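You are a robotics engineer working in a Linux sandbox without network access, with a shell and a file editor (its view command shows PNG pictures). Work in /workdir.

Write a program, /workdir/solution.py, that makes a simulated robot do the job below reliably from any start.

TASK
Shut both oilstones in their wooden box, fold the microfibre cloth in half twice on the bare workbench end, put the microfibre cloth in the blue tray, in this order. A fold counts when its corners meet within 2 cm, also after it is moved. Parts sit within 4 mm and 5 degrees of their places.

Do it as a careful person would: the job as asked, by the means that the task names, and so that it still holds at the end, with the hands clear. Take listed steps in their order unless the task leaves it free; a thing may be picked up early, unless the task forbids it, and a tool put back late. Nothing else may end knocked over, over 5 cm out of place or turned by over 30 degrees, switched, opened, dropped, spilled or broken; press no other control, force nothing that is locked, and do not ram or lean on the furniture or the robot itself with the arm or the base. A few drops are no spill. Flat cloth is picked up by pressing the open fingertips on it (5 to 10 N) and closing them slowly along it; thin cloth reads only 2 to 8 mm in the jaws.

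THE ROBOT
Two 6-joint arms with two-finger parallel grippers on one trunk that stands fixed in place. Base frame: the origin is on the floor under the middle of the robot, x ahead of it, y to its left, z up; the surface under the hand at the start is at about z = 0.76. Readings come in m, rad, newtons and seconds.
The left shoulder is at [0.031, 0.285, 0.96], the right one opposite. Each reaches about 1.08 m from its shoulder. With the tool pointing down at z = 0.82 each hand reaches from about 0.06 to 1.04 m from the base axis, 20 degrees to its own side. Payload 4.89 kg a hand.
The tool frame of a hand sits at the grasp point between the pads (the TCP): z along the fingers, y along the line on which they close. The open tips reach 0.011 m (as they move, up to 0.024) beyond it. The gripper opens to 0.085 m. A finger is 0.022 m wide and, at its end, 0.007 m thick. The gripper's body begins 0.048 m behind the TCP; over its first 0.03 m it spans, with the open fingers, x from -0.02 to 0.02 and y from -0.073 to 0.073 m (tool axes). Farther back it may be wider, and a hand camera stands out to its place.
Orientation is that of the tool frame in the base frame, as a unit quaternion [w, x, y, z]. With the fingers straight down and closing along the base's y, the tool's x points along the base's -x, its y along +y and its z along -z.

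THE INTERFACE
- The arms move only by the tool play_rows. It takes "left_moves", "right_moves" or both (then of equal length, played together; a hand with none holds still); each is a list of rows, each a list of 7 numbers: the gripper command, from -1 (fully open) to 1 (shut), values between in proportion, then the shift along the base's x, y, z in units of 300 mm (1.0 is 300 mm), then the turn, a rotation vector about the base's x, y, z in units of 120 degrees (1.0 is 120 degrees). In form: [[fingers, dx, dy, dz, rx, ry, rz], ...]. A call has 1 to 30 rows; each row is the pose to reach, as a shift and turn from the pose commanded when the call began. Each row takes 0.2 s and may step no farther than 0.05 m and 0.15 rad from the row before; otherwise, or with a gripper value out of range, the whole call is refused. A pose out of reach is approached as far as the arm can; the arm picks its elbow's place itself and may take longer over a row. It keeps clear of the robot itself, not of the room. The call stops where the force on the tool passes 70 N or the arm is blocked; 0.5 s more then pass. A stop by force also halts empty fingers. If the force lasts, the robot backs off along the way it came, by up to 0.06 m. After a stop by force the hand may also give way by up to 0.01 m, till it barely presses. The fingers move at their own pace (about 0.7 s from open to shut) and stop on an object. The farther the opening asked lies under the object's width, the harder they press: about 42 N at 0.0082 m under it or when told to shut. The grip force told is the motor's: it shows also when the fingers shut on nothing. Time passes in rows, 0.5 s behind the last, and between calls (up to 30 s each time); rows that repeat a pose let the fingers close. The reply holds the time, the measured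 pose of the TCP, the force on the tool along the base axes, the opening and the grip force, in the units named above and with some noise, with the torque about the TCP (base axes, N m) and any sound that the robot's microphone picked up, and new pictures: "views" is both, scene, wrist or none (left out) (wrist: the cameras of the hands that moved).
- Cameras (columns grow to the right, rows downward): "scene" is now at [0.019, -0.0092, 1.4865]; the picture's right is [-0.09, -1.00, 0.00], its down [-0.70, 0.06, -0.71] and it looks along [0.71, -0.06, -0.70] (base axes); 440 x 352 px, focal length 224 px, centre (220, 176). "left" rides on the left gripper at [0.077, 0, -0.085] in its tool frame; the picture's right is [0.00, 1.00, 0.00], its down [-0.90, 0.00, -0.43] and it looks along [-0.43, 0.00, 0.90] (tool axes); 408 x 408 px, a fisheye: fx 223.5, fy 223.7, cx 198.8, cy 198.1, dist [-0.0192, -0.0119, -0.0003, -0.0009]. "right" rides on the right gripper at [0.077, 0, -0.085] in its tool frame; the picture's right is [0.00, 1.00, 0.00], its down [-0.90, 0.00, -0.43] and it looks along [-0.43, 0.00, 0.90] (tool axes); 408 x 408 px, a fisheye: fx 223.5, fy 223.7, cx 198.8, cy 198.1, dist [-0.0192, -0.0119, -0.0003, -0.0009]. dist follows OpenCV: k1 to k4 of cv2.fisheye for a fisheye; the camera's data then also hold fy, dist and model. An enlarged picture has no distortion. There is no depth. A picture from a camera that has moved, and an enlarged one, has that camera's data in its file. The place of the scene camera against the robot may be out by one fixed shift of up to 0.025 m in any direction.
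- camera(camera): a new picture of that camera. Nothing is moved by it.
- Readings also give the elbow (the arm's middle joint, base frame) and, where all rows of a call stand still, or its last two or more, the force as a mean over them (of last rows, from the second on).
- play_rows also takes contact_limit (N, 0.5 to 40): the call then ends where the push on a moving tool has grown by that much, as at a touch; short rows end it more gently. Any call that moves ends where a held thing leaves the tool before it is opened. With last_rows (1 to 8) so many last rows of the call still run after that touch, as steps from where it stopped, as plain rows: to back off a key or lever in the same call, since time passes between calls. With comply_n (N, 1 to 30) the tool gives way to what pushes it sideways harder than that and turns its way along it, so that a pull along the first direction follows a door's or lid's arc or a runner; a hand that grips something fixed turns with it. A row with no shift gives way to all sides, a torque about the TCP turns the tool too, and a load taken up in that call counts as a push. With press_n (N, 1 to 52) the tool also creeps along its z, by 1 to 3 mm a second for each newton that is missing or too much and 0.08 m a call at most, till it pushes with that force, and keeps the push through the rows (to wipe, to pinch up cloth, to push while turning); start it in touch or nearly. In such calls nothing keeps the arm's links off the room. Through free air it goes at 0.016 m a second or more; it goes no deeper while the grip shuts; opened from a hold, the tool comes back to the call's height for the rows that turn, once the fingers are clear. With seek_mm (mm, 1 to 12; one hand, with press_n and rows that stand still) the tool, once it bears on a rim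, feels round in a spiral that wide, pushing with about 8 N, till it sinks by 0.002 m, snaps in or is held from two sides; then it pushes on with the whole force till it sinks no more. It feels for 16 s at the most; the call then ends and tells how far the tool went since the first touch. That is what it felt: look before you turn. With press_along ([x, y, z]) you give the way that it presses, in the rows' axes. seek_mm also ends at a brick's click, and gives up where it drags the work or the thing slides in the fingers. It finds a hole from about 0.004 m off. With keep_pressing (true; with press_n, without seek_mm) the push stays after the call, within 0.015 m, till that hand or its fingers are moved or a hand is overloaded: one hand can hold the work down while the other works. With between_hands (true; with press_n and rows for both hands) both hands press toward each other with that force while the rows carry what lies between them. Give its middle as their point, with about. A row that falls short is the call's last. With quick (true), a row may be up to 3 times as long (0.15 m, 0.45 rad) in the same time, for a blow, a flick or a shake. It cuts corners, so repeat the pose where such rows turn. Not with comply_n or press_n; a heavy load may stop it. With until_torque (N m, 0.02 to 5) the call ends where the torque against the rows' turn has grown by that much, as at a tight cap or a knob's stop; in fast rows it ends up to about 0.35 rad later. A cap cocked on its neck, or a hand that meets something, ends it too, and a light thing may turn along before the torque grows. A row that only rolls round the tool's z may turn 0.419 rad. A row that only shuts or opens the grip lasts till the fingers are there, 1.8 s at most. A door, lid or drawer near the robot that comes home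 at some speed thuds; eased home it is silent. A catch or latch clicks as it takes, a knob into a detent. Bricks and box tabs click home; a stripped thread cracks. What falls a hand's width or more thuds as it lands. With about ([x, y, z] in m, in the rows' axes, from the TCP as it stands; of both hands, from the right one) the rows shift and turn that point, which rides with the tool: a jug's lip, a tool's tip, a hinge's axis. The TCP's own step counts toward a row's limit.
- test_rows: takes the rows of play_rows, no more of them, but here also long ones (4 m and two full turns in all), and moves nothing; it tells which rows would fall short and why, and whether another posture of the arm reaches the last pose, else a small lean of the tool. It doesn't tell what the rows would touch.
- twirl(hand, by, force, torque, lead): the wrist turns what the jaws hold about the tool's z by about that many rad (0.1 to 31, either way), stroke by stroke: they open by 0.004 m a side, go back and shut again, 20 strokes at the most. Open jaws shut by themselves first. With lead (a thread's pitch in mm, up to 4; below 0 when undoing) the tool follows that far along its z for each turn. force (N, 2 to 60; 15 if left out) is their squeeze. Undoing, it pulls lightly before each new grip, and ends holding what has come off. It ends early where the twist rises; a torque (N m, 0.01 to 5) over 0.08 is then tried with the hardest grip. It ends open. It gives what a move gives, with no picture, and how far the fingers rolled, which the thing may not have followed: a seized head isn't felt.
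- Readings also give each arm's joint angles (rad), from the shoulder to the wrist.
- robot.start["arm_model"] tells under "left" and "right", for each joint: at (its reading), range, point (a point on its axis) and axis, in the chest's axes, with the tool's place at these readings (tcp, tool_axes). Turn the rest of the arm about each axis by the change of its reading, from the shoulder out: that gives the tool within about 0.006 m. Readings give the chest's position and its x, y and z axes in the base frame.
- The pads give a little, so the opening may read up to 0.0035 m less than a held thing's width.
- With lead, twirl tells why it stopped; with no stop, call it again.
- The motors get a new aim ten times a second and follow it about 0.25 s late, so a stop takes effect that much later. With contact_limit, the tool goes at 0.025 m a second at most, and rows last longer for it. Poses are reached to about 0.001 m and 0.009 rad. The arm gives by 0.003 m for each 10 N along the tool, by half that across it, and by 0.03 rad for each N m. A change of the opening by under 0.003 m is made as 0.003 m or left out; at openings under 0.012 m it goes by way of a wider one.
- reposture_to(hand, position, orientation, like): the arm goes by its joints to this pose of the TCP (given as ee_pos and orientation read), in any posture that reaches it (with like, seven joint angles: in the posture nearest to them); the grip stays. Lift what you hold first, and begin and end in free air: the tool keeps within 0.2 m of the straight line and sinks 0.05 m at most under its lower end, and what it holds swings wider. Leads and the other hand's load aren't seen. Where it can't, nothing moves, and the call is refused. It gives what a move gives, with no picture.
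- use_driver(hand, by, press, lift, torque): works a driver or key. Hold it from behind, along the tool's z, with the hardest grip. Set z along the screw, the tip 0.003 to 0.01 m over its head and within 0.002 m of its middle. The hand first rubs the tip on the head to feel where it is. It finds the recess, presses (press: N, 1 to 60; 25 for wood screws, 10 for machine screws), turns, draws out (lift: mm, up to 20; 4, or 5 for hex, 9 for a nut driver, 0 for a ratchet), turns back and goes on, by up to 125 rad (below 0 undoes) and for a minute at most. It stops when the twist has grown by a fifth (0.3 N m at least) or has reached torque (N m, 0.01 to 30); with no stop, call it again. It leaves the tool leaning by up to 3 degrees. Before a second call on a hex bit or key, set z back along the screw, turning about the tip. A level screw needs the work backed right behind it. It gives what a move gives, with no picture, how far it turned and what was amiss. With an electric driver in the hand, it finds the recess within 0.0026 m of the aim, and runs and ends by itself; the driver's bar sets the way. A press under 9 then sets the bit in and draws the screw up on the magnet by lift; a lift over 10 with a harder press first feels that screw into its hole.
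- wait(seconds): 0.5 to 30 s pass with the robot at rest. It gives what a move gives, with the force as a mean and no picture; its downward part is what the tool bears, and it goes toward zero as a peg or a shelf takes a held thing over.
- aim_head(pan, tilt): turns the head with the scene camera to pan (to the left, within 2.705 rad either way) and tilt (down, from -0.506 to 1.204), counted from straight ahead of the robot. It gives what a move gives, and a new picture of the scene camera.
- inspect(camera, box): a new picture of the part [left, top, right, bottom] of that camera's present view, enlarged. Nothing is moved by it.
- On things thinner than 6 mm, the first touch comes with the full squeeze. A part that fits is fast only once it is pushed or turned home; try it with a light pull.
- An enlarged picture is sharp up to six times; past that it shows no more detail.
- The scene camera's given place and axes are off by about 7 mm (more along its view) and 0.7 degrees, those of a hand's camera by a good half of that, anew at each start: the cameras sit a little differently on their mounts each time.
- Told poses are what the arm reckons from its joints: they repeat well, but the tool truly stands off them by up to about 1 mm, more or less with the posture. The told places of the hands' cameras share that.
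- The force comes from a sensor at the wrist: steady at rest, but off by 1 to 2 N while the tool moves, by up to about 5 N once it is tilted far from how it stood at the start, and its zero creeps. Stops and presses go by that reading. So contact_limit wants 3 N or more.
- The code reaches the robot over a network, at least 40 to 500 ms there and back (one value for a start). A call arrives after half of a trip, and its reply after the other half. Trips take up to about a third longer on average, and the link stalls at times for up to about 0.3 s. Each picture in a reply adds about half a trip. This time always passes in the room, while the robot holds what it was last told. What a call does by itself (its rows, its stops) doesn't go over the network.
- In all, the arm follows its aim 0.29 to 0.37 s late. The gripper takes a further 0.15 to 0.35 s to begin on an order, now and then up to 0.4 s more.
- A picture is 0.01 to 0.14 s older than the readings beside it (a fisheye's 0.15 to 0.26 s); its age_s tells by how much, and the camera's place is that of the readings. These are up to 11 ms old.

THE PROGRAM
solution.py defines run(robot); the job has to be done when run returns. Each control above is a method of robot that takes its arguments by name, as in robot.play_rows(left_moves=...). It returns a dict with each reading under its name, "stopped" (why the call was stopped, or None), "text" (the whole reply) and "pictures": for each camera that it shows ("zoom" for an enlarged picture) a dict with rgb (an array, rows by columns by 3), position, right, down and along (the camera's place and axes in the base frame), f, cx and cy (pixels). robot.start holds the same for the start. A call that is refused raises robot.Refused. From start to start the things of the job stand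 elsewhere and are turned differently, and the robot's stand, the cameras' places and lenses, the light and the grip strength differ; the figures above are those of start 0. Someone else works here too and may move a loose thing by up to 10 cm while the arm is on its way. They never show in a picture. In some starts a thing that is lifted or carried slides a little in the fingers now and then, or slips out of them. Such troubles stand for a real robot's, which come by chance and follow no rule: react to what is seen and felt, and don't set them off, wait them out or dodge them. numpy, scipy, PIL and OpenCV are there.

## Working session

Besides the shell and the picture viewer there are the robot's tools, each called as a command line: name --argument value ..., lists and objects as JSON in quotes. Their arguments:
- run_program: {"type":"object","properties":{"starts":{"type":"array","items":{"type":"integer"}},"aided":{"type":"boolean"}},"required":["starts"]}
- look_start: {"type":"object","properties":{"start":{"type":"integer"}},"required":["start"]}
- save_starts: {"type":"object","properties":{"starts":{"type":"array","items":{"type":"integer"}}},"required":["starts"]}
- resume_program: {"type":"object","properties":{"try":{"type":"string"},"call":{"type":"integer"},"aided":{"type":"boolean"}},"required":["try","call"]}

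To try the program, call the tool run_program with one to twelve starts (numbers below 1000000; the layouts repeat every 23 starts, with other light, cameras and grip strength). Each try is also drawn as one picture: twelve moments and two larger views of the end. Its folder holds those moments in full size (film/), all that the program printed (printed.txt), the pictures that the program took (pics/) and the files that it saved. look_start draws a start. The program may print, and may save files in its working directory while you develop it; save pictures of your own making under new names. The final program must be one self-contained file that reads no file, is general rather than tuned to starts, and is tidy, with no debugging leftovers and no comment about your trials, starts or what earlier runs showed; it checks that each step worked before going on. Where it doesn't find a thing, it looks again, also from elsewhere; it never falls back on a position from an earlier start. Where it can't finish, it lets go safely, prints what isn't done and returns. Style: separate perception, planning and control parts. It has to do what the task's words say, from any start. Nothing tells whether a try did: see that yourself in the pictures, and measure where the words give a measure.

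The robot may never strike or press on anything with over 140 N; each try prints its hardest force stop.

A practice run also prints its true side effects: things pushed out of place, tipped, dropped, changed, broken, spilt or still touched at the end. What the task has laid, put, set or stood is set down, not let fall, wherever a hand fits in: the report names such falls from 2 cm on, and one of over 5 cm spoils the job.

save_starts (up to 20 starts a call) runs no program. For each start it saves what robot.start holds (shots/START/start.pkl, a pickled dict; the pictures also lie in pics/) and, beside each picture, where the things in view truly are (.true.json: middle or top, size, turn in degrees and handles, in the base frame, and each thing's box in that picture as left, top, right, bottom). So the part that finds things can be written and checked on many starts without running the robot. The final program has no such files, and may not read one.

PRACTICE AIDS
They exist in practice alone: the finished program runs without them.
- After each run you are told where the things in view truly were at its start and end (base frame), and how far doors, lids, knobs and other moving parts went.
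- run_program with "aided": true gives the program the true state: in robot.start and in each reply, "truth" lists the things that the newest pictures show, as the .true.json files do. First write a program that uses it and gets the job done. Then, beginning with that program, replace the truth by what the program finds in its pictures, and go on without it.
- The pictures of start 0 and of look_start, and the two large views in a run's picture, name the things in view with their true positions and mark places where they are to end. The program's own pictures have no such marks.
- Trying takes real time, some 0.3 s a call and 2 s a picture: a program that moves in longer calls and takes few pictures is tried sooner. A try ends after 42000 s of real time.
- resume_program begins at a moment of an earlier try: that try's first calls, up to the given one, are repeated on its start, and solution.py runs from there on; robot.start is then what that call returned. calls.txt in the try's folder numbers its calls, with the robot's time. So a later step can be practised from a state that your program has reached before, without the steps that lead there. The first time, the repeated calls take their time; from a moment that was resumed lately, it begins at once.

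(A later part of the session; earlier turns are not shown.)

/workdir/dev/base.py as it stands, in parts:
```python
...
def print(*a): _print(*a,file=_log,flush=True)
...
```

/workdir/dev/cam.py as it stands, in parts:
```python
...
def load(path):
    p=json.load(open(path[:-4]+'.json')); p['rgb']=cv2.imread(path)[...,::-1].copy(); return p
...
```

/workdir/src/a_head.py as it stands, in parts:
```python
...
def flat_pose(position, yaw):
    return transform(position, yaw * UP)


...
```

```bash
cd /workdir; cat src/e_plan.py src/f_control.py dev/devlog.py dev/c1.py
```

```text
# ================================================================ planning

def route(poses, step):
    """Tool poses along straight legs through the given ones, no more than a step apart."""
    stops = [tool_coordinates(pose) for pose in poses]
    path = []
    for start, end in zip(stops, stops[1:]):
        change = end - start
        count = int(max(np.linalg.norm(change[:3]) / step, np.linalg.norm(change[3:]) / 0.13)) + 1
        for k in range(1, count + 1):
            at = start + change * k / count
            path.append(tool_pose(at[:3], at[3], at[4:]))
    return path


class Arm:
    """What an arm can reach, and how far its wrist stands out to the side."""

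    def __init__(self, start, hand):
        model = start["arm_model"][hand]
        points, axes = np.array(model["point"]), np.array(model["axis"])
        links = points[3] - points[1], points[4] - points[3]
        self.side = SIDE[hand]
        self.shoulder = np.array(start["chest position"]) + points[0]
        self.length = sum(np.linalg.norm(np.cross(link, axes[1])) for link in links)
        self.offset = (points[6] - points[0]) @ axes[1]
        self.wrist_length = abs((points[6] - points[5]) @ axes[5])
        self.hand_length = abs((np.array(model["tcp"]) - points[5]) @ axes[6])
        self.known_free = self.side * self.wrist(tool_pose(start[f"{hand}_ee_pos"], 0.0))[1]

    def outward(self, point):
        return bearing(point - self.shoulder)

    def wrist(self, pose):
        """Where the forearm ends for a pose of the tool."""
        flange = pose[:3, 3] - self.hand_length * pose[:3, 2]
        pan = self.outward(flange) - np.arcsin(self.offset / max(np.hypot(*(flange - self.shoulder)[:2]), 0.2))
        across = direction(pan + np.pi / 2)
        return flange - self.offset * across - self.wrist_length * unit(np.cross(pose[:3, 2], across))

    def spare(self, pose):
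        """By how much the arm stays short of being straight."""
        return self.length - np.linalg.norm(self.wrist(pose) - self.shoulder)

    def sticks_out(self, pose):
        """How much farther to the side, where a wall may be, the wrist is than it has to be or has been."""
        upright = self.side * self.wrist(tool_pose(pose[:3, 3], 0.0))[1]
        return max(self.side * self.wrist(pose)[1] - max(upright, self.known_free), 0.0)

    def leaning(self, pose, lean, about):
        return turned(pose, lean * direction(self.outward(about) - np.pi / 2), about)

    def lean_needed(self, pose, about, spare):
        for lean in np.radians(np.arange(0.0, 45.0, 0.5)):
            if self.spare(self.leaning(pose, lean, about)) >= spare:
                return lean
        raise Trouble("it lies out of reach")

    def within(self, pose, about=None, spare=0.006):
        """The pose, leaning outward about a point no more than the arm needs to get there."""
        about = pose[:3, 3] if about is None else about
        return self.leaning(pose, self.lean_needed(pose, about, spare), about)


def both_ways(pose):
    return pose, pose @ transform(turn=np.pi * UP)


def hold_on(part, lean):
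    """The tool's pose in the frame of a part that it holds across the width, leaning along the length."""
    tips = (part.size[2] - part.grip_depth + 0.011 * np.sin(lean)) * UP
    return turned(tool_pose(tips + fingertip(part.size[1]) * UP, 0.0), (0.0, -lean, 0.0), tips)


def awkwardness(arm, tool):
    """A cost for having the tool at a pose where it should not have to lean any further."""
    point = tool[:3, 3]
    twist = abs(tool_coordinates(tool)[3] - arm.outward(point))
    return (5 * arm.lean_needed(tool, point, 0.003) + 40 * arm.sticks_out(tool)
            + 0.02 * twist + 10 * max(twist - 2.2, 0.0))


def plan_hold(arm, part, source, target):
    """Which way round to take a part and to put it down, and how to hold it: (source, target, hold)."""
    def cost(choice):
        start, end, lean = choice
        hold = hold_on(part, lean)
        return lean + awkwardness(arm, start @ hold) + awkwardness(arm, shifted(end @ hold, 0.015 * UP))

    start, end, lean = min(product(both_ways(source), both_ways(target), np.radians(range(0, 18, 2))), key=cost)
    return start, end, hold_on(part, lean)


# ================================================================ control

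class Rig:
    """The two arms and their cameras, driven by poses."""

    def __init__(self, robot):
        self.robot = robot
        self.reading = robot.start
        self.jaws = {hand: OPEN for hand in HANDS}
        self.aims = {hand: self.tool(hand) for hand in HANDS}
        self.arms = {hand: Arm(robot.start, hand) for hand in HANDS}
        self.mounts = {camera: np.zeros(6) for camera in (*HANDS, "scene")}

    def tool(self, hand):
        w, x, y, z = self.reading[f"{hand}_orientation"]
        return transform(self.reading[f"{hand}_ee_pos"], Rotation.from_quat([x, y, z, w]).as_rotvec())

    def width(self, hand):
        return self.reading[f"{hand}_width"]

    def play(self, paths, **options):
        """Run paths, lists of (pose, opening) by hand, side by side. True if something stopped them."""
        length = max(map(len, paths.values()))
        paths = {hand: path + path[-1:] * (length - len(path)) for hand, path in paths.items()}
        for first in range(0, length, 30):
            pieces = {hand: path[first:first + 30] for hand, path in paths.items()}
            self.reading = self.robot.play_rows(**options, **{
                f"{hand}_moves": [self.row(self.aims[hand], *stop) for stop in piece] for hand, piece in pieces.items()})
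            for hand, piece in pieces.items():
                aim, self.jaws[hand] = piece[-1]
                self.track(hand, aim, bool(self.reading["stopped"]) or "press_n" in options)
            if self.reading["stopped"]:
                return True
        return False

    def track(self, hand, aim, lost):
        """Keep an estimate of the commanded pose, which rows count from; single readings scatter about it."""
        aim = tool_coordinates(aim)
        miss = tool_coordinates(self.tool(hand)) - aim
        at = aim + miss * (1.0 if lost or np.linalg.norm(miss[:3]) > 0.003 else 0.35)
        self.aims[hand] = tool_pose(at[:3], at[3], at[4:])

    @staticmethod
    def row(origin, pose, opening):
        shift = (pose[:3, 3] - origin[:3, 3]) / 0.3
        turn = Rotation.from_matrix(pose[:3, :3] @ origin[:3, :3].T).as_rotvec() / np.radians(120)
        return [float(value) for value in (1 - 2 * min(opening, OPEN) / OPEN, *shift, *turn)]

    def move_together(self, goals, opening=None, step=0.045, settle=0, **options):
        """Move hands through lists of poses. True if something stopped them."""
        paths = {}
        for hand, poses in goals.items():
            path = route([self.aims[hand], *poses], step)
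            paths[hand] = [(pose, self.jaws[hand] if opening is None else opening)
                           for pose in path + path[-1:] * settle]
        return self.play(paths, **options)

    def move(self, hand, *poses, **options):
        return self.move_together({hand: poses}, **options)

    def look(self, camera):
        picture = self.robot.camera(camera=camera)["pictures"][camera]
        blocks = gripper_blocks(self.tool(camera), self.width(camera)) if camera in HANDS else ()
        return View(picture, self.mounts[camera], blocks)



import os as _os, re as _re, pickle as _pickle, time as _time
_log = open('log.txt', 'a')
def log(*a):
    print(*a, file=_log, flush=True)
START = int((_re.findall(r'start(\d+)', _os.getcwd()) or [0])[-1])
TRUTH = {}
def note(rep):
    for t in rep.get('truth') or []: TRUTH[t['name']] = t
class Spy:
    def __init__(s, robot):
        s._r = robot; s.start = robot.start; s.Refused = robot.Refused; note(robot.start); s.n = 0
    def __getattr__(s, name):
        f = getattr(s._r, name)
        def call(**kw):
            rep = f(**kw); note(rep); s.n += 1; s.last = rep
            if rep.get('stopped') and 'changed by as much' not in rep['stopped']: log('  STOP', s.n, rep['stopped'][:200])
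            for line in rep['text'].split('\n'):
                if 'joints allow' in line or line.startswith('taken'): continue
                if ':' not in line[:45] or any(w in line for w in ('sound', 'heard', 'short', 'thud')):
                    if 'changed by as much' not in line: log('  TEXT', s.n, line[:200])
            return rep
        return call
def true_pose(part):
    t = TRUTH[part.name]
    return flat_pose([t['centre'][0], t['centre'][1], t['centre'][2] - part.size[2] / 2], np.radians(t['yaw']))
def r(x, k=1000): return np.round(np.asarray(x) * k, 1).tolist()
DATA = []
def run(robot):
    robot = Spy(robot); rig = Rig(robot); reach = rig.arms
    def shot(tag, cam='right'):
        v = rig.look(cam)
        DATA.append(dict(tag=tag, cam=cam, picture=v.picture, tool=rig.tool(cam) if cam in HANDS else None, width=rig.width(cam) if cam in HANDS else None, truth=dict(TRUTH)))
    T = np.array(TRUTH['blue tray']['centre'] if 'blue tray' in TRUTH else TRUTH['hone tray']['top']); C = np.array(TRUTH['microfibre cloth']['centre'])
    a = np.array([min(T[0], 0.74), T[1] + 0.13, 0]); b = np.array([min(C[0], 0.72), C[1], 0])
    for k, (dx, dy, z, yaw) in enumerate([(0.0, -0.08, 1.0, 0), (0.02, 0.0, 0.92, 70), (0.10, 0.02, 0.97, 0), (0.02, -0.06, 0.92, -70)]):
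        goals = {'right': [reach['right'].within(tool_pose(a + [dx, dy, z], np.radians(yaw)))],
                 'left': [reach['left'].within(tool_pose(b + [dx, -dy + 0.04, z + 0.06], np.radians(-yaw)))]}
        rig.move_together(goals, settle=1)
        shot('cal'); shot('cal', 'left')
    rig.move('left', tool_pose([0.55, 0.35, 1.05], 0))
    h = 'right'; R = reach[h]
    def facing(p): return flat_pose(p[:3, 3], nearest_angle(yaw_of(p), R.outward(p[:3, 3]), np.pi))
    def boxlook(tag):
        box = facing(true_pose(BOX))
        rig.move(h, R.within(box @ tool_pose([0.05, 0, 0.11], 0)), opening=OPEN, settle=1); shot(tag)
    boxlook('box')
    for part in (LONG_STONE, SHORT_STONE, LID):
        p, seat, hold = plan_hold(R, part, true_pose(part), true_pose(BOX) @ transform(part.seat)); w = part.size[1]
        def like(q, ref): return flat_pose(q[:3, 3], nearest_angle(yaw_of(q), yaw_of(ref), np.pi))
        log(part.name, 'lean', round(np.degrees(tilt_of(hold))), 'yaws', r([yaw_of(p), yaw_of(seat)], 57.3), 'spare', r([R.spare(q @ hold) for q in (p, seat)]), 'wrist y', r(R.wrist(p @ hold)[1]))
        rig.move(h, R.within(shifted(p @ hold, 0.045 * UP)), opening=w + 0.03, settle=1); shot('pre ' + part.name)
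        p = like(true_pose(part), p)
        rig.move(h, R.within(p @ hold, spare=0.002), step=0.015, opening=w + 0.02, settle=1)
        rig.move(h, rig.aims[h], opening=0, settle=2)
        up = 0.807 - p[2, 3]
        rig.move(h, R.within(shifted(p @ hold, up * UP)), step=0.015, settle=1); shot('held ' + part.name); log('held', rig.width(h), TRUTH[part.name], r(rig.tool(h)[:3, 3]))
        box = like(true_pose(BOX), seat); side = -np.sign(box[:3, 1] @ direction(R.outward(box[:3, 3])))
        rig.move(h, R.within(box @ transform([0, side * 0.07, 0.047]) @ hold), step=0.03, settle=1); shot('side ' + part.name); log('side', rig.width(h), TRUTH[part.name], r(rig.tool(h)[:3, 3]))
        seat = like(true_pose(BOX) @ transform(part.seat), seat)
        entry = 0.014 if part is LID else 0.010
        goal = R.within(shifted(seat @ hold, (entry + 0.005) * UP), about=seat[:3, 3] + 0.012 * UP, spare=0.003)
        rig.move(h, R.within(shifted(seat @ hold, (0.807 - seat[2, 3]) * UP)), goal, step=0.015, settle=2)
        log('err', r(tool_coordinates(rig.tool(h)) - tool_coordinates(goal)), 'tilt', r(tool_coordinates(goal)[4:], 57.3))
        shot('hover ' + part.name); log('hover', rig.width(h), TRUTH[part.name], r(seat[:3, 3]))
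        rig.move(h, shifted(goal, -(entry + 0.009) * UP), step=0.003, contact_limit=5)
        gap = rig.tool(h)[2, 3] - goal[2, 3] + entry + 0.005
        log('down gap', r(gap), rig.reading['right_wrist_force'], rig.reading['right_torque'], r(rig.tool(h)[:3, 3] - goal[:3, 3]))
        if gap > 0.005:
            rig.move(h, rig.aims[h], settle=2, press_n=8, seek_mm=3, press_along=[0, 0, -1]); log('seek', rig.reading['text'].split('\n')[-1], r(rig.tool(h)[:3, 3] - goal[:3, 3]))
        rig.move(h, rig.aims[h], opening=w + 0.014, settle=1)
        rig.move(h, R.within(shifted(rig.tool(h), 0.04 * UP)), step=0.02)
        boxlook('after ' + part.name); log('after', TRUTH.get(part.name), TRUTH[BOX.name])
    _pickle.dump(DATA, open('data.pkl', 'wb'))
```

```bash
cd /workdir; cat dev/base.py dev/folds.py dev/e8.py dev/cam.py dev/mont.py dev/last.sh dev/short.sh dev/table.py; python3 dev/table.py
```

```text
import numpy as np, cv2, pickle, time, os, re
_log=open('log.txt','a')
_print=print
def print(*a): _print(*a,file=_log,flush=True)
START=int((re.findall(r'start(\d+)', os.getcwd()) or [0])[-1])
from scipy.spatial.transform import Rotation as Rot

def down(yaw):
    return Rot.from_euler('z', yaw) * Rot.from_quat([0, 1, 0, 0])

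def rot_of(q):
    return Rot.from_quat([q[1], q[2], q[3], q[0]])

def grip_cmd(w):
    return float(np.clip(1 - 2 * w / 0.085, -1, 1))

class R0:
    def __init__(s, robot):
        s.r = robot; s.last = robot.start; s.n = 0
        s.cmd = {h: s.meas(h) for h in ('left', 'right')}
        s.w = {h: (0.085 if s.last[h+'_width']>0.08 else 0.0 if s.last[h+'_gripper_force']>5 else s.last[h+'_width']) for h in ('left','right')}
        s.truth = {}
        s.note(s.last)
    def note(s, rep):
        s.last = rep
        tr = rep.get('truth')
        if tr:
            if isinstance(tr, dict): tr = tr.get('things', [])
            for t in tr: s.truth[t['name']] = t
    def meas(s, h):
        return np.array(s.last[h + '_ee_pos']), rot_of(s.last[h + '_orientation'])
    def play(s, paths, **kw):
        n = max(len(p) for p in paths.values())
        views = kw.pop('views', None)
        for i in range(0, n, 30):
            a = {}; ends = {}
            for h, p in paths.items():
                p = list(p) + [p[-1]] * (n - len(p))
                p0, r0 = s.cmd[h]
                a[h + '_moves'] = [[grip_cmd(w), *((np.array(x) - p0) / 0.3), *((r * r0.inv()).as_rotvec() / np.radians(120))] for x, r, w in p[i:i + 30]]
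                a[h + '_moves'] = [[float(v) for v in row] for row in a[h + '_moves']]
                ends[h] = p[i:i + 30][-1]
            if views and i + 30 >= n: a['views'] = views
            rep = s.r.play_rows(**a, **kw); s.note(rep)
            for h in paths:
                s.w[h] = ends[h][2]
                s.cmd[h] = (np.array(ends[h][0], float), ends[h][1])
                if rep['stopped'] or 'press_n' in kw: s.cmd[h] = (s.meas(h)[0], s.meas(h)[1] if rep['stopped'] and False else ends[h][1])
            if rep['stopped']: break
        return rep
    def line(s, h, pos=None, rot=None, w=None, step=0.04, n=None, hold=0, start=None):
        p0, r0 = start or s.cmd[h]
        pos = p0 if pos is None else np.array(pos, float); rot = r0 if rot is None else rot
        w = s.w[h] if w is None else w
        rv = (rot * r0.inv()).as_rotvec()
        n = max(n or 1, int(np.ceil(np.linalg.norm(pos - p0) / step)), int(np.ceil(np.linalg.norm(rv) / 0.14)))
        P = [(p0 + (pos - p0) * k / n, Rot.from_rotvec(rv * k / n) * r0, w) for k in range(1, n + 1)]
        return P + [P[-1]] * hold
    def go(s, h, pos=None, rot=None, w=None, step=0.04, hold=0, **kw):
        return s.play({h: s.line(h, pos, rot, w, step, hold=hold)}, **kw)
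    def snap(s, cam, name=None, box=None):
        rep = s.r.camera(camera=cam) if box is None else s.r.inspect(camera=cam, box=box)
        s.note(rep) if 'left_ee_pos' in rep else None
        pic = rep['pictures'][cam if box is None else 'zoom']
        if name: pickle.dump((pic, rep.get('truth')), open(name + '.pkl', 'wb'))
        return pic

def tip(w):
    return float(np.interp(w, [0, 0.02, 0.04, 0.054, 0.07, 0.085], [0.0237, 0.0238, 0.0223, 0.0198, 0.0159, 0.0107]))

def unit(v):
    v = np.array(v, float); return v / np.linalg.norm(v)

def project(p, X):
    X=np.asarray(X,float); d=X-np.array(p['position'])
    x=d@np.array(p['right']); y=d@np.array(p['down']); z=d@np.array(p['along'])
    return np.stack([p['f']*x/z+p['cx'], p['f']*y/z+p['cy']],-1)

def zoom_at(c, centre, half):
    p = c.r.start['pictures'].get('scene') if c.r.start.get('pictures') else None
    if p is None:
        p = getattr(c, 'scene', None) or c.snap('scene'); c.scene = p
    u, v = project(p, centre); d = np.linalg.norm(np.array(centre) - p['position'])
    h = p['f'] * half / d
    return c.snap('scene', box=[int(max(u - h * 1.25,0)), int(max(v - h,0)), int(min(u + h * 1.25,439)), int(min(v + h,351))])

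def corners(c):
    return np.array(c.truth['microfibre cloth']['own_corners'])

def report(c, tag):
    K = corners(c); t = c.truth['microfibre cloth']
    print(tag, 't', c.last['time_s'], np.round(K * 1000).astype(int).tolist(), 'open', t.get('lies_open'), 'top', t.get('top_z'),
          'dxy', [int(1000 * np.linalg.norm((K[i] - K[j])[:2])) for i in range(4) for j in range(i + 1, 4)])

def pinch(c, pts, rots, w0, press=7, z0=0.76, rate=0.005):
    H = list(pts)
    c.play({h: c.line(h, [*pts[h][:2], z0 + 0.07], rots[h], w0) for h in H})
    c.play({h: c.line(h, [*pts[h][:2], z0 + tip(w0) + 0.014], hold=1) for h in H})
    for h in H:
        rep = c.go(h, [*pts[h][:2], z0 + tip(w0) - 0.004], step=0.003, contact_limit=3.5)
        print('touch', h, rep[h + '_ee_pos'], rep[h + '_wrist_force'], 'layer mm', round((rep[h+'_ee_pos'][2]-tip(w0)-0.76)*1000,1))
    n = int(np.ceil(w0 / rate))
    ws = [w0] * 4 + list(np.linspace(w0, 0, n + 1)[1:]) + [0] * 3
    rep = c.play({h: [(*c.cmd[h], w) for w in ws] for h in H}, press_n=press)
    for h in H: print('pinched', h, rep[h + '_ee_pos'], rep[h + '_wrist_force'], rep[h + '_width'], rep[h + '_gripper_force'], rep['stopped'])

def edge_pinch(c, edge, inward, rots, w0=0.04, depth=0.032, press=7, layers=1, keep_inner=False, rate=0.005, z0=0.76):
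    H = list(edge)
    pts = {h: np.array(edge[h]) + inward * (depth - w0 / 2) for h in H}
    c.play({h: c.line(h, [*pts[h][:2], z0 + 0.09], rots[h], w0) for h in H})
    c.play({h: c.line(h, [*pts[h][:2], z0 + tip(w0) + 0.01 + 0.008 * layers], hold=1) for h in H})
    for h in H:
        rep = c.go(h, [*pts[h][:2], z0 + tip(w0) - 0.004], step=0.003, contact_limit=3.5)
        print('touch', h, rep[h + '_ee_pos'], rep[h + '_wrist_force'], 'layer mm', round((rep[h+'_ee_pos'][2]-tip(w0)-0.76)*1000,1))
    n = int(np.ceil(w0 / rate))
    ws = [w0] * 4 + list(np.linspace(w0, 0, n + 1)[1:]) + [0] * 4
    sh = inward * (0.5 if keep_inner else 0)
    wl = [w0] + ws[:-1]
    rep = c.play({h: [(c.cmd[h][0] + sh * (w0 - max(v, 0.008)), c.cmd[h][1], w) for w, v in zip(ws, wl)] for h in H}, press_n=press)
    for h in H: print('pinched', h, rep[h + '_ee_pos'], rep[h + '_wrist_force'], rep[h + '_width'], rep[h + '_gripper_force'], rep['stopped'])

def arc(c, h, goal, top, n=22):
    p0, r = c.cmd[h]; s = np.linspace(0, 1, n + 1)[1:]
    z = np.interp(s, [0, 0.15, 0.35, 0.5, 0.65, 0.85, 1], [0, 0.45, 0.9, 1, 0.9, 0.45, 0]) * top
    return [(p0 + (np.array(goal) - p0) * a + [0, 0, b], r, 0) for a, b in zip(s, z)]

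def park(c, H=('left', 'right')):
    c.play({h: c.line(h, [0.5, (1 if h == 'left' else -1) * 0.33, 1.05]) for h in H})
def fold1(c):
    K = corners(c); report(c, 'start')
    near = {'left': K[0], 'right': K[1]}
    ey = unit(K[0] - K[1]); ex = unit(K[3] + K[2] - K[0] - K[1]); ex[2]=0; a = np.arctan2(ex[1], ex[0])
    side = {'left': 1, 'right': -1}
    mid = K.mean(0)
    rots = {h: down(a - side[h] * np.pi / 2) for h in near}
    edge_pinch(c, {h: near[h] - side[h] * ey * 0.02 for h in near}, ex, rots)
    c.snap('scene'); report(c, 'pinched')
    c.play({h: c.line(h, c.cmd[h][0] + [0, 0, 0.01], step=0.01) + c.line(h, c.cmd[h][0] + [0, 0, 0.015] - ex * np.clip(K[2][0]-0.80,0.02,0.14), step=0.015, start=(c.cmd[h][0] + [0, 0, 0.01], rots[h])) for h in near})
    print([c.last[h + '_width'] for h in near])
    zoom_at(c, mid, 0.25); report(c, 'dragged')
    K = corners(c); far = {'left': K[3], 'right': K[2]}
    goal = {h: far[h] - ex * 0.03 - side[h] * ey * 0.02 for h in far}
    for h in goal: goal[h][2] = 0.76 + 0.024 + 0.014
    c.play({h: arc(c, h, goal[h], 0.11) for h in far}); c.snap('left'); zoom_at(c, mid, 0.25); report(c, 'over')
    c.play({h: c.line(h, w=0.04, hold=3) for h in far})
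    c.play({h: c.line(h, c.cmd[h][0] + [0, 0, 0.08], step=0.02) for h in far})
    park(c)
    zoom_at(c, mid, 0.25); report(c, 'fold1')

def fold2(c, **kw):
    K = corners(c); mid = K.mean(0)
    R = (K[1] + K[2]) / 2; L = (K[0] + K[3]) / 2
    ey = unit((L - R) * [1, 1, 0]); ex = np.array([ey[1], -ey[0], 0]); a = np.arctan2(ex[1], ex[0])
    at = kw.pop('at', 0.07)
    edge_pinch(c, {'left': R - ex * at}, ey, {'left': down(a)}, layers=2, **kw)
    c.snap('left', box=[100, 110, 300, 310]); report(c, 'pinched2')
    K = corners(c); L = (K[0] + K[3]) / 2
    goal = L - ex * at - ey * 0.03; goal[2] = 0.76 + 0.024 + 0.022
    P = arc(c, 'left', goal, 0.10)
    c.play({'left': P[:6]}); c.snap('left'); zoom_at(c, mid - ex * 0.08, 0.2); report(c, 'up2'); print(c.last['left_width'])
    c.play({'left': P[6:]}); zoom_at(c, mid - ex * 0.08, 0.2); report(c, 'over2')
    c.go('left', w=0.04, hold=3)
    c.go('left', c.cmd['left'][0] + [0, 0, 0.08], step=0.02)
    c.snap('left')
    park(c, ['left'])
    zoom_at(c, mid - ex * 0.08, 0.2); report(c, 'fold2')

def fold1(c, inset=0.06, short=0.03, **kw):
    K = corners(c); report(c, 'start')
    near = {'left': K[0], 'right': K[1]}
    ey = unit(K[0] - K[1]); ex = unit(K[3] + K[2] - K[0] - K[1]); ex[2]=0; a = np.arctan2(ex[1], ex[0])
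    side = {'left': 1, 'right': -1}
    mid = K.mean(0)
    rots = {h: down(a + side[h] * np.pi / 2) for h in near}
    edge_pinch(c, {h: near[h] - side[h] * ey * inset for h in near}, ex, rots, **kw)
    c.snap('left'); c.snap('right'); c.snap('scene'); report(c, 'pinched')
    c.play({h: c.line(h, c.cmd[h][0] + [0, 0, 0.01], step=0.01) + c.line(h, c.cmd[h][0] + [0, 0, 0.015] - ex * np.clip(K[2][0]-0.76,0.02,0.14), step=0.015, start=(c.cmd[h][0] + [0, 0, 0.01], rots[h])) for h in near})
    print([c.last[h + '_width'] for h in near], [c.last[h + '_ee_pos'] for h in near])
    zoom_at(c, mid, 0.25); report(c, 'dragged')
    K = corners(c); far = {'left': K[3], 'right': K[2]}
    goal = {h: far[h] - ex * short - side[h] * ey * inset for h in far}
    for h in goal: goal[h][2] = 0.76 + 0.024 + 0.014
    P = {h: arc(c, h, goal[h], 0.11) for h in far}
    c.play({h: P[h][:16] for h in P}); c.snap('left'); c.snap('right')
    c.play({h: P[h][16:] for h in P}); zoom_at(c, mid, 0.25); report(c, 'over'); print([c.last[h + '_ee_pos'] for h in near])
    c.play({h: c.line(h, w=0.04, hold=1) for h in far})
    c.play({h: c.line(h, c.cmd[h][0] + [0, 0, 0.08], step=0.02) for h in far})
    park(c)
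    zoom_at(c, mid, 0.25); report(c, 'fold1')

def fold2(c, short=0.025, at=0.07, **kw):
    K = corners(c); mid = K.mean(0)
    R = (K[1] + K[2]) / 2; L = (K[0] + K[3]) / 2
    ey = unit((L - R) * [1, 1, 0]); ex = np.array([ey[1], -ey[0], 0]); a = np.arctan2(ex[1], ex[0])
    edge_pinch(c, {'left': R - ex * at}, ey, {'left': down(a)}, layers=2, **kw)
    c.snap('scene'); report(c, 'pinched2')
    K = corners(c); L = (K[0] + K[3]) / 2
    goal = L - ex * at - ey * short; goal[2] = 0.76 + 0.024 + 0.022
    P = arc(c, 'left', goal, 0.10)
    c.play({'left': P[:13]}); c.snap('left'); report(c, 'up2'); print(c.last['left_width'])
    c.play({'left': P[13:]}); zoom_at(c, mid - ex * 0.08, 0.2); report(c, 'over2'); print(c.last['left_ee_pos'])
    c.go('left', w=0.04, hold=1)
    c.go('left', c.cmd['left'][0] + [0, 0, 0.08], step=0.02)
    park(c, ['left'])
    zoom_at(c, L - ex * 0.06 - ey * 0.06, 0.1); report(c, 'fold2')

def run(robot):
    c = R0(robot)
    c.scene = c.snap('scene')
    fold1(c, rate=0.008); fold2(c, rate=0.008, at=0.08)
import numpy as np, cv2, json, pickle
def project(p, X):
    X=np.asarray(X,float); d=X-np.array(p['position'])
    x=d@np.array(p['right']); y=d@np.array(p['down']); z=d@np.array(p['along'])
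    if p.get('model')=='fisheye':
        r=np.hypot(x,y)+1e-12; t=np.arctan2(r,z); k=p['dist']; t2=t*t
        s=t*(1+t2*(k[0]+t2*(k[1]+t2*(k[2]+t2*k[3]))))/r
        s=np.where(t<1.25,s,1e4)
    else: s=1/np.maximum(z,1e-6)
    return np.stack([p['f']*x*s+p['cx'], p.get('fy',p['f'])*y*s+p['cy']],-1)
def ortho(p, c, z, w, h, res, yaw=0, off=-0.5):
    # picture up = +x (rotated by yaw), left = +y
    u=(np.arange(int(w/res))+0.5)*res-w/2; v=(np.arange(int(h/res))+0.5)*res-h/2
    U,V=np.meshgrid(u,v); a=-V; b=-U
    X=np.stack([c[0]+a*np.cos(yaw)-b*np.sin(yaw), c[1]+a*np.sin(yaw)+b*np.cos(yaw), np.full_like(a,z)],-1)
    uv=(project(p,X)+off).astype(np.float32)
    return cv2.remap(p['rgb'],uv[...,0],uv[...,1],cv2.INTER_CUBIC)
def load(path):
    p=json.load(open(path[:-4]+'.json')); p['rgb']=cv2.imread(path)[...,::-1].copy(); return p
def save(name,im): cv2.imwrite('/workdir/view/'+name+'.png',np.ascontiguousarray(im[...,::-1]) if im.ndim==3 else im)
import sys
from PIL import Image
out=sys.argv[1]; cols=int(sys.argv[2]); sc=float(sys.argv[3]); fs=sys.argv[4:]
ims=[Image.open(f).convert('RGB') for f in fs]
ims=[i.resize((int(i.width*sc),int(i.height*sc)),Image.LANCZOS) for i in ims]
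w=max(i.width for i in ims); h=max(i.height for i in ims)
W=Image.new('RGB',(w*cols,h*((len(ims)+cols-1)//cols)))
for k,i in enumerate(ims): W.paste(i,((k%cols)*w,(k//cols)*h))
W.save('/workdir/view/'+out+'.png')
cd /workdir/runs; d=$(ls -d * | tail -1); date; echo $d; cat $d/log.txt; python3 ../dev/mont.py m ${1:-4} ${2:-0.8} $(ls $d/pics/*.png | grep -v '/000_' | grep -v scene)
sed "s/'size[^]]*], //g; s/, 'box'[^]]*]//g; s/'name': //g; s/'centre': //g; s/, 'foot_top_z'[^]]*]//g; s/'//g"
import json,pickle,numpy as np,sys
for s in range(23):
    T={}
    for c in ['scene','left','right']:
        for t in json.load(open(f'shots/{s}/pics/000_{c}.true.json'))['things']: T[t['name']]=t
    d=pickle.load(open(f'shots/{s}/start.pkl','rb'))
    o=f'{s:2d} '
    for n,a in [('wooden box','box'),('blue tray','tray'),('long oilstone','L'),('short oilstone','S'),('wooden lid','lid'),('bare workbench end','end')]:
        t=T.get(n)
        if t is None: o+=f'{a} -- '; continue
        p=t.get('centre',t.get('top'))
        o+=f"{a}({p[0]:.2f},{p[1]:.2f},{t.get('yaw',0):.0f}) "
    t=T['microfibre cloth']; c=np.array(t['own_corners']); e=c[1]-c[0]
    o+=f"cloth({t['centre'][0]:.2f},{t['centre'][1]:.2f},{np.degrees(np.arctan2(e[1],e[0])):.0f})"
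    print(o, [n for n in T if n not in ('wooden box','blue tray','long oilstone','short oilstone','wooden lid','bare workbench end','microfibre cloth','hone tray')])
 0 box(0.89,-0.12,80) tray(0.69,-0.32,-91) L(0.64,-0.27,-89) S(0.64,-0.37,-89) lid(0.74,-0.31,-93) end(0.71,-0.04,-90) cloth(0.77,0.16,-89) []
 1 box(0.86,-0.16,-32) tray(0.67,-0.38,-178) L(0.71,-0.33,-176) S(0.61,-0.34,-176) lid(0.67,-0.43,-180) end(0.71,-0.14,-90) cloth(0.75,0.06,-96) []
 2 box(0.88,-0.13,65) tray(0.65,-0.30,-84) L(0.59,-0.26,-82) S(0.61,-0.36,-82) lid(0.70,-0.29,-86) end(0.71,-0.04,-90) cloth(0.74,0.16,-86) []
 3 box(0.83,-0.28,-92) tray(0.61,-0.32,169) L(0.66,-0.28,171) S(0.56,-0.26,171) lid(0.60,-0.37,167) end(0.66,-0.09,-90) cloth(0.66,0.08,-88) ['charger clip jaw', 'charger clip', 'charger lead', 'old battery charger']
 4 box(0.94,-0.17,-3) tray(0.78,-0.38,-175) L(0.82,-0.32,-173) S(0.72,-0.33,-173) lid(0.79,-0.43,-177) end(0.81,-0.09,-90) cloth(0.79,0.14,-90) []
 5 box(0.87,-0.03,-7) tray(0.65,-0.32,-93) L(0.60,-0.26,-91) S(0.60,-0.37,-91) lid(0.70,-0.31,-95) end(0.71,-0.04,-90) cloth(0.73,0.19,-88) ['charger clip jaw', 'charger clip']
 6 box(0.91,-0.18,-90) tray(0.65,-0.32,-87) L(0.59,-0.27,-85) S(0.60,-0.37,-85) lid(0.69,-0.31,-89) end(0.71,-0.04,-90) cloth(0.68,0.15,-89) []
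 7 box(0.94,-0.18,-102) tray(0.71,-0.32,-90) L(0.66,-0.27,-88) S(0.66,-0.37,-88) lid(0.76,-0.31,-92) end(0.76,-0.04,-90) cloth(0.84,0.18,-86) []
 8 box(0.82,-0.13,-23) tray(0.55,-0.33,5) L(0.51,-0.38,7) S(0.61,-0.37,7) lid(0.54,-0.28,3) end(0.61,-0.04,-90) cloth(0.60,0.14,-92) []
 9 box(0.89,-0.11,10) tray(0.70,-0.33,-90) L(0.65,-0.28,-88) S(0.65,-0.38,-88) lid(0.75,-0.32,-92) end(0.76,-0.04,-90) cloth(0.82,0.17,-93) []
10 box(0.85,-0.09,56) tray(0.68,-0.32,-89) L(0.63,-0.27,-87) S(0.63,-0.37,-87) lid(0.73,-0.31,-91) end(0.71,-0.04,-90) cloth(0.73,0.20,-87) []
11 box(0.91,-0.07,-75) tray(0.71,-0.32,-89) L(0.66,-0.27,-87) S(0.67,-0.37,-87) lid(0.77,-0.31,-91) end(0.76,-0.04,-90) cloth(0.82,0.20,-87) []
12 box(0.90,-0.14,-12) tray(0.83,-0.40,-170) L(0.88,-0.34,-168) S(0.77,-0.36,-168) lid(0.85,-0.45,-172) end(0.76,-0.14,-90) cloth(0.81,0.07,-87) ['charger clip jaw', 'charger clip', 'charger lead']
13 box(0.91,-0.23,65) tray(0.64,-0.31,-86) L(0.59,-0.27,-84) S(0.60,-0.37,-84) lid(0.69,-0.30,-88) end(0.71,-0.04,-90) cloth(0.76,0.13,-81) []
14 box(0.92,-0.15,7) tray(0.91,-0.36,93) L(0.96,-0.41,95) S(0.95,-0.30,95) lid(0.86,-0.37,91) end(0.76,-0.09,-90) cloth(0.77,0.13,-87) []
15 box(0.86,-0.15,71) tray(0.65,-0.32,-2) L(0.60,-0.36,-1) S(0.70,-0.37,0) lid(0.65,-0.27,-4) end(0.71,-0.04,-90) cloth(0.69,0.17,-90) ['charger clip jaw', 'charger clip', 'charger lead', 'old battery charger']
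16 box(0.94,-0.19,-68) tray -- L(0.94,-0.47,93) S(0.94,-0.37,93) lid(0.84,-0.43,89) end(0.81,-0.14,-90) cloth(0.80,0.08,-86) []
17 box(0.90,-0.08,92) tray(0.70,-0.32,-87) L(0.65,-0.27,-85) S(0.66,-0.37,-85) lid(0.75,-0.31,-89) end(0.71,-0.04,-90) cloth(0.70,0.20,-88) []
18 box(0.92,-0.09,-66) tray(0.64,-0.32,4) L(0.59,-0.37,6) S(0.70,-0.36,6) lid(0.63,-0.27,2) end(0.71,-0.04,-90) cloth(0.76,0.16,-72) []
19 box(0.93,-0.26,37) tray(0.69,-0.37,-89) L(0.64,-0.32,-87) S(0.65,-0.42,-87) lid(0.74,-0.36,-91) end(0.76,-0.09,-90) cloth(0.78,0.09,-94) []
20 box(0.91,-0.19,165) tray(0.65,-0.41,-85) L(0.60,-0.36,-83) S(0.61,-0.47,-83) lid(0.70,-0.40,-87) end(0.71,-0.14,-90) cloth(0.70,0.07,-82) []
21 box(0.88,-0.08,-21) tray(0.74,-0.30,-85) L(0.69,-0.26,-83) S(0.70,-0.36,-83) lid(0.79,-0.29,-87) end(0.76,-0.04,-90) cloth(0.76,0.18,-91) []
22 box(0.91,-0.12,135) tray(0.70,-0.32,-2) L(0.64,-0.37,0) S(0.75,-0.37,0) lid(0.69,-0.27,-4) end(0.71,-0.04,-90) cloth(0.73,0.20,-85) []
```

```bash
cd /workdir; cat dev/e7.py | tail -40; cat runs/013_start16/log.txt | bash dev/short.sh | cut -c1-220; cat runs/013_start18/log.txt | bash dev/short.sh | cut -c1-220; python3 -c "
import json;print(json.dumps(json.load(open('shots/0/pics/000_scene.true.json')))[:3000])"
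```

```text
def run(robot):
    c = R0(robot); h = 'right'
    c.scene = c.snap('scene'); report(c, 'start')
    K = corners(c); ctr = np.array(c.truth['microfibre cloth']['centre'])
    a = np.radians(2); ex = np.array([np.cos(a), np.sin(a), 0]); ey = np.array([-ex[1], ex[0], 0])
    edge = ctr - ey * 0.078
    edge_pinch(c, {h: edge}, ey, {h: down(a)}, layers=5, w0=0.05, depth=0.04)
    c.snap('scene'); report(c, 'pinched')
    p0 = c.cmd[h][0]
    T = np.array(c.truth['blue tray']['centre']); T[2] = 0.764
    P = c.line(h, [p0[0], p0[1] - 0.05, 0.815], step=0.012)
    P += c.line(h, [T[0], T[1] + 0.20, 0.83], step=0.015, start=P[-1][:2])
    c.play({h: P}); zoom_at(c, c.cmd[h][0] + [0, 0.06, -0.04], 0.17); report(c, 'drag'); print(c.last['right_width'])
    c.go(h, [T[0], T[1] + 0.06, 0.83], step=0.012); c.snap('scene'); c.snap(h); report(c, 'rim')
    P = c.line(h, [T[0], T[1] - 0.0, 0.82], step=0.012)
    P += c.line(h, [T[0], T[1] - 0.055, 0.805], step=0.012, start=P[-1][:2])
    c.play({h: P}); c.snap('scene'); c.snap(h); report(c, 'laid')
    c.go(h, w=0.05, hold=3)
    c.go(h, c.cmd[h][0] + [0, 0, 0.08], step=0.02)
    c.snap(h)
    c.go(h, [0.45, -0.35, 1.05])
    zoom_at(c, T, 0.15); report(c, 'end'); print(c.truth['microfibre cloth'], c.truth['blue tray'])
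long oilstone lean 0 yaws [-87.0, -68.0] spare [37.7, 22.0] wrist y -580.4
held 0.04 {long oilstone, [0.944, -0.47, 0.818], yaw: 93.0, tilt: 0} [943.9, -469.7, 840.8]
side 0.04 {long oilstone, [0.871, -0.219, 0.819], yaw: 112.0, tilt: 0} [870.7, -218.9, 841.5]
err [-0.3, -0.4, 0.0, 0.3, 4.4, -0.6] tilt [0.0, -0.0]
hover 0.04 {long oilstone, [0.923, -0.165, 0.795], yaw: 112.0, tilt: 0} [923.8, -165.2, 768.0]
down gap 0.4 [0.8, -0.9, 0.7] [0.16, 0.05, 0.01] [0.1, -0.2, -14.6]
after {long oilstone, [0.924, -0.165, 0.78], yaw: 112.0, tilt: 0} {wooden box, [0.935, -0.193, 0.769], yaw: -68.0, tilt: 0}
short oilstone lean 0 yaws [93.0, -68.0] spare [41.6, 11.6] wrist y -492.1
held 0.04 {short oilstone, [0.939, -0.368, 0.819], yaw: 94.0, tilt: 0} [939.8, -367.7, 841.2]
side 0.04 {short oilstone, [0.869, -0.216, 0.819], yaw: -67.0, tilt: 0} [870.2, -219.1, 841.5]
err [-0.1, -0.2, 0.0, 4.7, -2.8, -0.5] tilt [0.0, -0.0]
hover 0.04 {short oilstone, [0.951, -0.232, 0.795], yaw: -67.0, tilt: 0} [951.9, -234.7, 768.0]
down gap 8.4 [0.3, -0.1, -1.2] [0.02, 0.03, -0.01] [0.7, -0.3, -6.6]
seek head pan, tilt: [-0.192, 0.757] [0.0, 3.4, -15.5]
after {short oilstone, [0.951, -0.228, 0.78], yaw: -67.0, tilt: 0} {wooden box, [0.934, -0.188, 0.769], yaw: -68.0, tilt: 0}
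wooden lid lean 0 yaws [89.0, -68.0] spare [141.8, 18.1] wrist y -541.6
held 0.054 {wooden lid, [0.843, -0.428, 0.818], yaw: 90.0, tilt: 1} [842.9, -427.6, 832.3]
side 0.054 {wooden lid, [0.868, -0.211, 0.818], yaw: -67.0, tilt: 0} [869.1, -214.1, 832.3]
err [0.3, -0.3, 0.1, 3.1, 0.6, 4.4] tilt [0.0, -0.0]
hover 0.054 {wooden lid, [0.933, -0.185, 0.808], yaw: -67.0, tilt: 0} [934.0, -188.0, 778.0]
down gap 0.2 [-0.2, -0.7, 0.5] [0.1, 0.0, 0.03] [0.1, 0.3, -18.8]
after {wooden lid, [0.933, -0.185, 0.789], yaw: -68.0, tilt: 0} {wooden box, [0.933, -0.187, 0.769], yaw: -68.0, tilt: 0}
long oilstone lean 0 yaws [6.0, -66.0] spare [390.3, 5.2] wrist y -488.6
held 0.04 {long oilstone, [0.593, -0.372, 0.819], yaw: 6.0, tilt: 0} [593.8, -372.9, 841.7]
side 0.04 {long oilstone, [0.853, -0.117, 0.815], yaw: -66.0, tilt: 0} [853.2, -118.9, 840.5]
err [-0.5, 0.1, 0.5, -0.2, -0.5, -4.4] tilt [0.0, -0.0]
hover 0.04 {long oilstone, [0.904, -0.061, 0.792], yaw: -66.0, tilt: 0} [904.8, -62.6, 768.0]
down gap 13.6 [-0.2, 0.4, -0.9] [-0.02, 0.02, 0.02] [-0.4, 0.3, -1.4]
  STOP 27 stopped in row 3 (right hand): it sank and bears again, or is held from two sides; the commanded pose is now the measured one
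seek stopped in row 3 (right hand): it sank and bears again, or is held from two sides; the commanded pose is now the measured one [0.6, -1.4, -11.3]
after {long oilstone, [0.905, -0.062, 0.78], yaw: -66.0, tilt: 0} {wooden box, [0.917, -0.09, 0.769], yaw: -66.0, tilt: 0}
short oilstone lean 0 yaws [6.0, -66.0] spare [286.6, 0.7] wrist y -483.6
held 0.04 {short oilstone, [0.696, -0.362, 0.819], yaw: 6.0, tilt: 0} [695.9, -362.6, 841.1]
side 0.04 {short oilstone, [0.853, -0.118, 0.819], yaw: -66.0, tilt: 0} [852.8, -118.5, 841.2]
err [0.4, -0.1, 0.0, 1.4, 1.4, -2.2] tilt [0.3, -0.9]
hover 0.04 {short oilstone, [0.935, -0.13, 0.795], yaw: -66.0, tilt: 1} [935.3, -131.1, 768.0]
down gap 0.3 [0.2, 0.9, 0.6] [-0.09, -0.07, 0.02] [0.3, -0.2, -14.7]
after {short oilstone, [0.935, -0.131, 0.78], yaw: -66.0, tilt: 0} {wooden box, [0.917, -0.09, 0.769], yaw: -66.0, tilt: 0}
wooden lid lean 0 yaws [2.0, -66.0] spare [336.5, 4.0] wrist y -405.7
held 0.054 {wooden lid, [0.63, -0.268, 0.818], yaw: 2.0, tilt: 1} [630.8, -268.8, 832.7]
side 0.054 {wooden lid, [0.852, -0.118, 0.813], yaw: -66.0, tilt: 0} [852.5, -118.8, 832.1]
err [-0.2, 0.5, -0.3, -0.2, -1.4, -0.2] tilt [0.2, -0.5]
hover 0.054 {wooden lid, [0.916, -0.089, 0.803], yaw: -66.0, tilt: 0} [917.0, -90.0, 778.0]
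down gap 5.2 [0.1, 1.0, 0.9] [-0.21, 0.02, 0.01] [-0.2, 0.1, -13.8]
seek head pan, tilt: [0.009, 0.635] [-2.9, -1.0, -14.8]
after {wooden lid, [0.913, -0.09, 0.789], yaw: -66.0, tilt: 0} {wooden box, [0.915, -0.089, 0.769], yaw: -66.0, tilt: 0}
{"time_s": 0.0, "things": [{"name": "wooden box", "centre": [0.885, -0.12, 0.769], "size": [0.156, 0.054, 0.018], "yaw": 80.0, "tilt": 0, "foot_top_z": [0.76, 0.778], "box": [208, 154, 241, 165]}, {"name": "long oilstone", "centre": [0.643, -0.265, 0.776], "size": [0.08, 0.04, 0.024], "yaw": -89.0, "tilt": 0, "foot_top_z": [0.764, 0.788], "box": [255, 187, 277, 199]}, {"name": "short oilstone", "centre": [0.644, -0.368, 0.776], "size": [0.05, 0.04, 0.024], "yaw": -89.0, "tilt": 0, "foot_top_z": [0.764, 0.788], "box": [282, 186, 298, 197]}, {"name": "wooden lid", "centre": [0.743, -0.312, 0.775], "size": [0.156, 0.054, 0.023], "yaw": -93.0, "tilt": 0, "foot_top_z": [0.764, 0.787], "box": [252, 170, 290, 183]}, {"name": "microfibre cloth", "centre": [0.773, 0.162, 0.763], "corners": [[0.931, 0.002, 0.763], [0.927, 0.325, 0.765], [0.605, 0.329, 0.763], [0.608, 0.005, 0.764]], "top_z": 0.766, "own_corners": [[0.605, 0.329, 0.763], [0.608, 0.005, 0.764], [0.931, 0.002, 0.763], [0.927, 0.325, 0.765]], "lies_open": 1.0, "box": [118, 155, 202, 214]}, {"name": "bare workbench end", "top": [0.71, -0.04, 0.76], "size": [0.82, 0.4], "yaw": -90.0}, {"name": "hone tray", "top": [0.693, -0.316, 0.764], "size": [0.229, 0.229], "yaw": -91.0}, {"name": "blue tray", "centre": [0.693, -0.316, 0.77], "size": [0.235, 0.235, 0.02], "yaw": -91.0, "tilt": 0, "foot_top_z": [0.76, 0.78], "box": [244, 164, 310, 209]}]}
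```

```bash
cd /workdir; cat > dev/data.py <<'EOF'
import pickle, glob, sys, numpy as np, cv2
sys.path.insert(0, '/workdir/dev')
def build():
    src = ''.join(open(f).read() for f in sorted(glob.glob('/workdir/src/*.py')))
    open('/workdir/dev/lib.py', 'w').write(src)
build()
from lib import *
RUNS = sorted(glob.glob('/workdir/runs/01[23]_*/data.pkl'))
def load(k): return pickle.load(open(k, 'rb'))
def save(name, im): cv2.imwrite('/workdir/view/' + name + '.png', np.ascontiguousarray(np.clip(im, 0, 255).astype(np.uint8)[..., ::-1]) if im.ndim == 3 else np.clip(im,0,255).astype(np.uint8))
def grid(ims, cols):
    ims = [np.dstack([i] * 3) if i.ndim == 2 else i for i in ims]
    h = max(i.shape[0] for i in ims); w = max(i.shape[1] for i in ims)
    out = np.zeros((h * -(-len(ims) // cols), w * cols, 3), np.float32)
    for k, i in enumerate(ims): out[k // cols * h:k // cols * h + i.shape[0], k % cols * w:k % cols * w + i.shape[1]] = i
    return out
def r(x, k=1000): return np.round(np.asarray(x) * k, 1).tolist()
def true_pose(truth, part):
    t = truth[part.name]
    return flat_pose([t['centre'][0], t['centre'][1], t['centre'][2] - part.size[2] / 2], np.radians(t['yaw']))
EOF
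cat > dev/v1.py <<'EOF'
from data import *
D = load(RUNS[int(sys.argv[1])]); print(RUNS[int(sys.argv[1])], [d['tag'] for d in D])
save('m', grid([cv2.resize(d['picture']['rgb'], None, fx=.72, fy=.72, interpolation=cv2.INTER_AREA) for d in D], 6))
EOF
cd dev; python3 v1.py 3
```

```text
/workdir/runs/013_start14/data.pkl ['cal', 'cal', 'cal', 'cal', 'cal', 'cal', 'cal', 'cal', 'box', 'pre long oilstone', 'held long oilstone', 'side long oilstone', 'hover long oilstone', 'after long oilstone', 'pre short oilstone', 'held short oilstone', 'side short oilstone', 'hover short oilstone', 'after short oilstone', 'pre wooden lid', 'held wooden lid', 'side wooden lid', 'hover wooden lid', 'after wooden lid']
```

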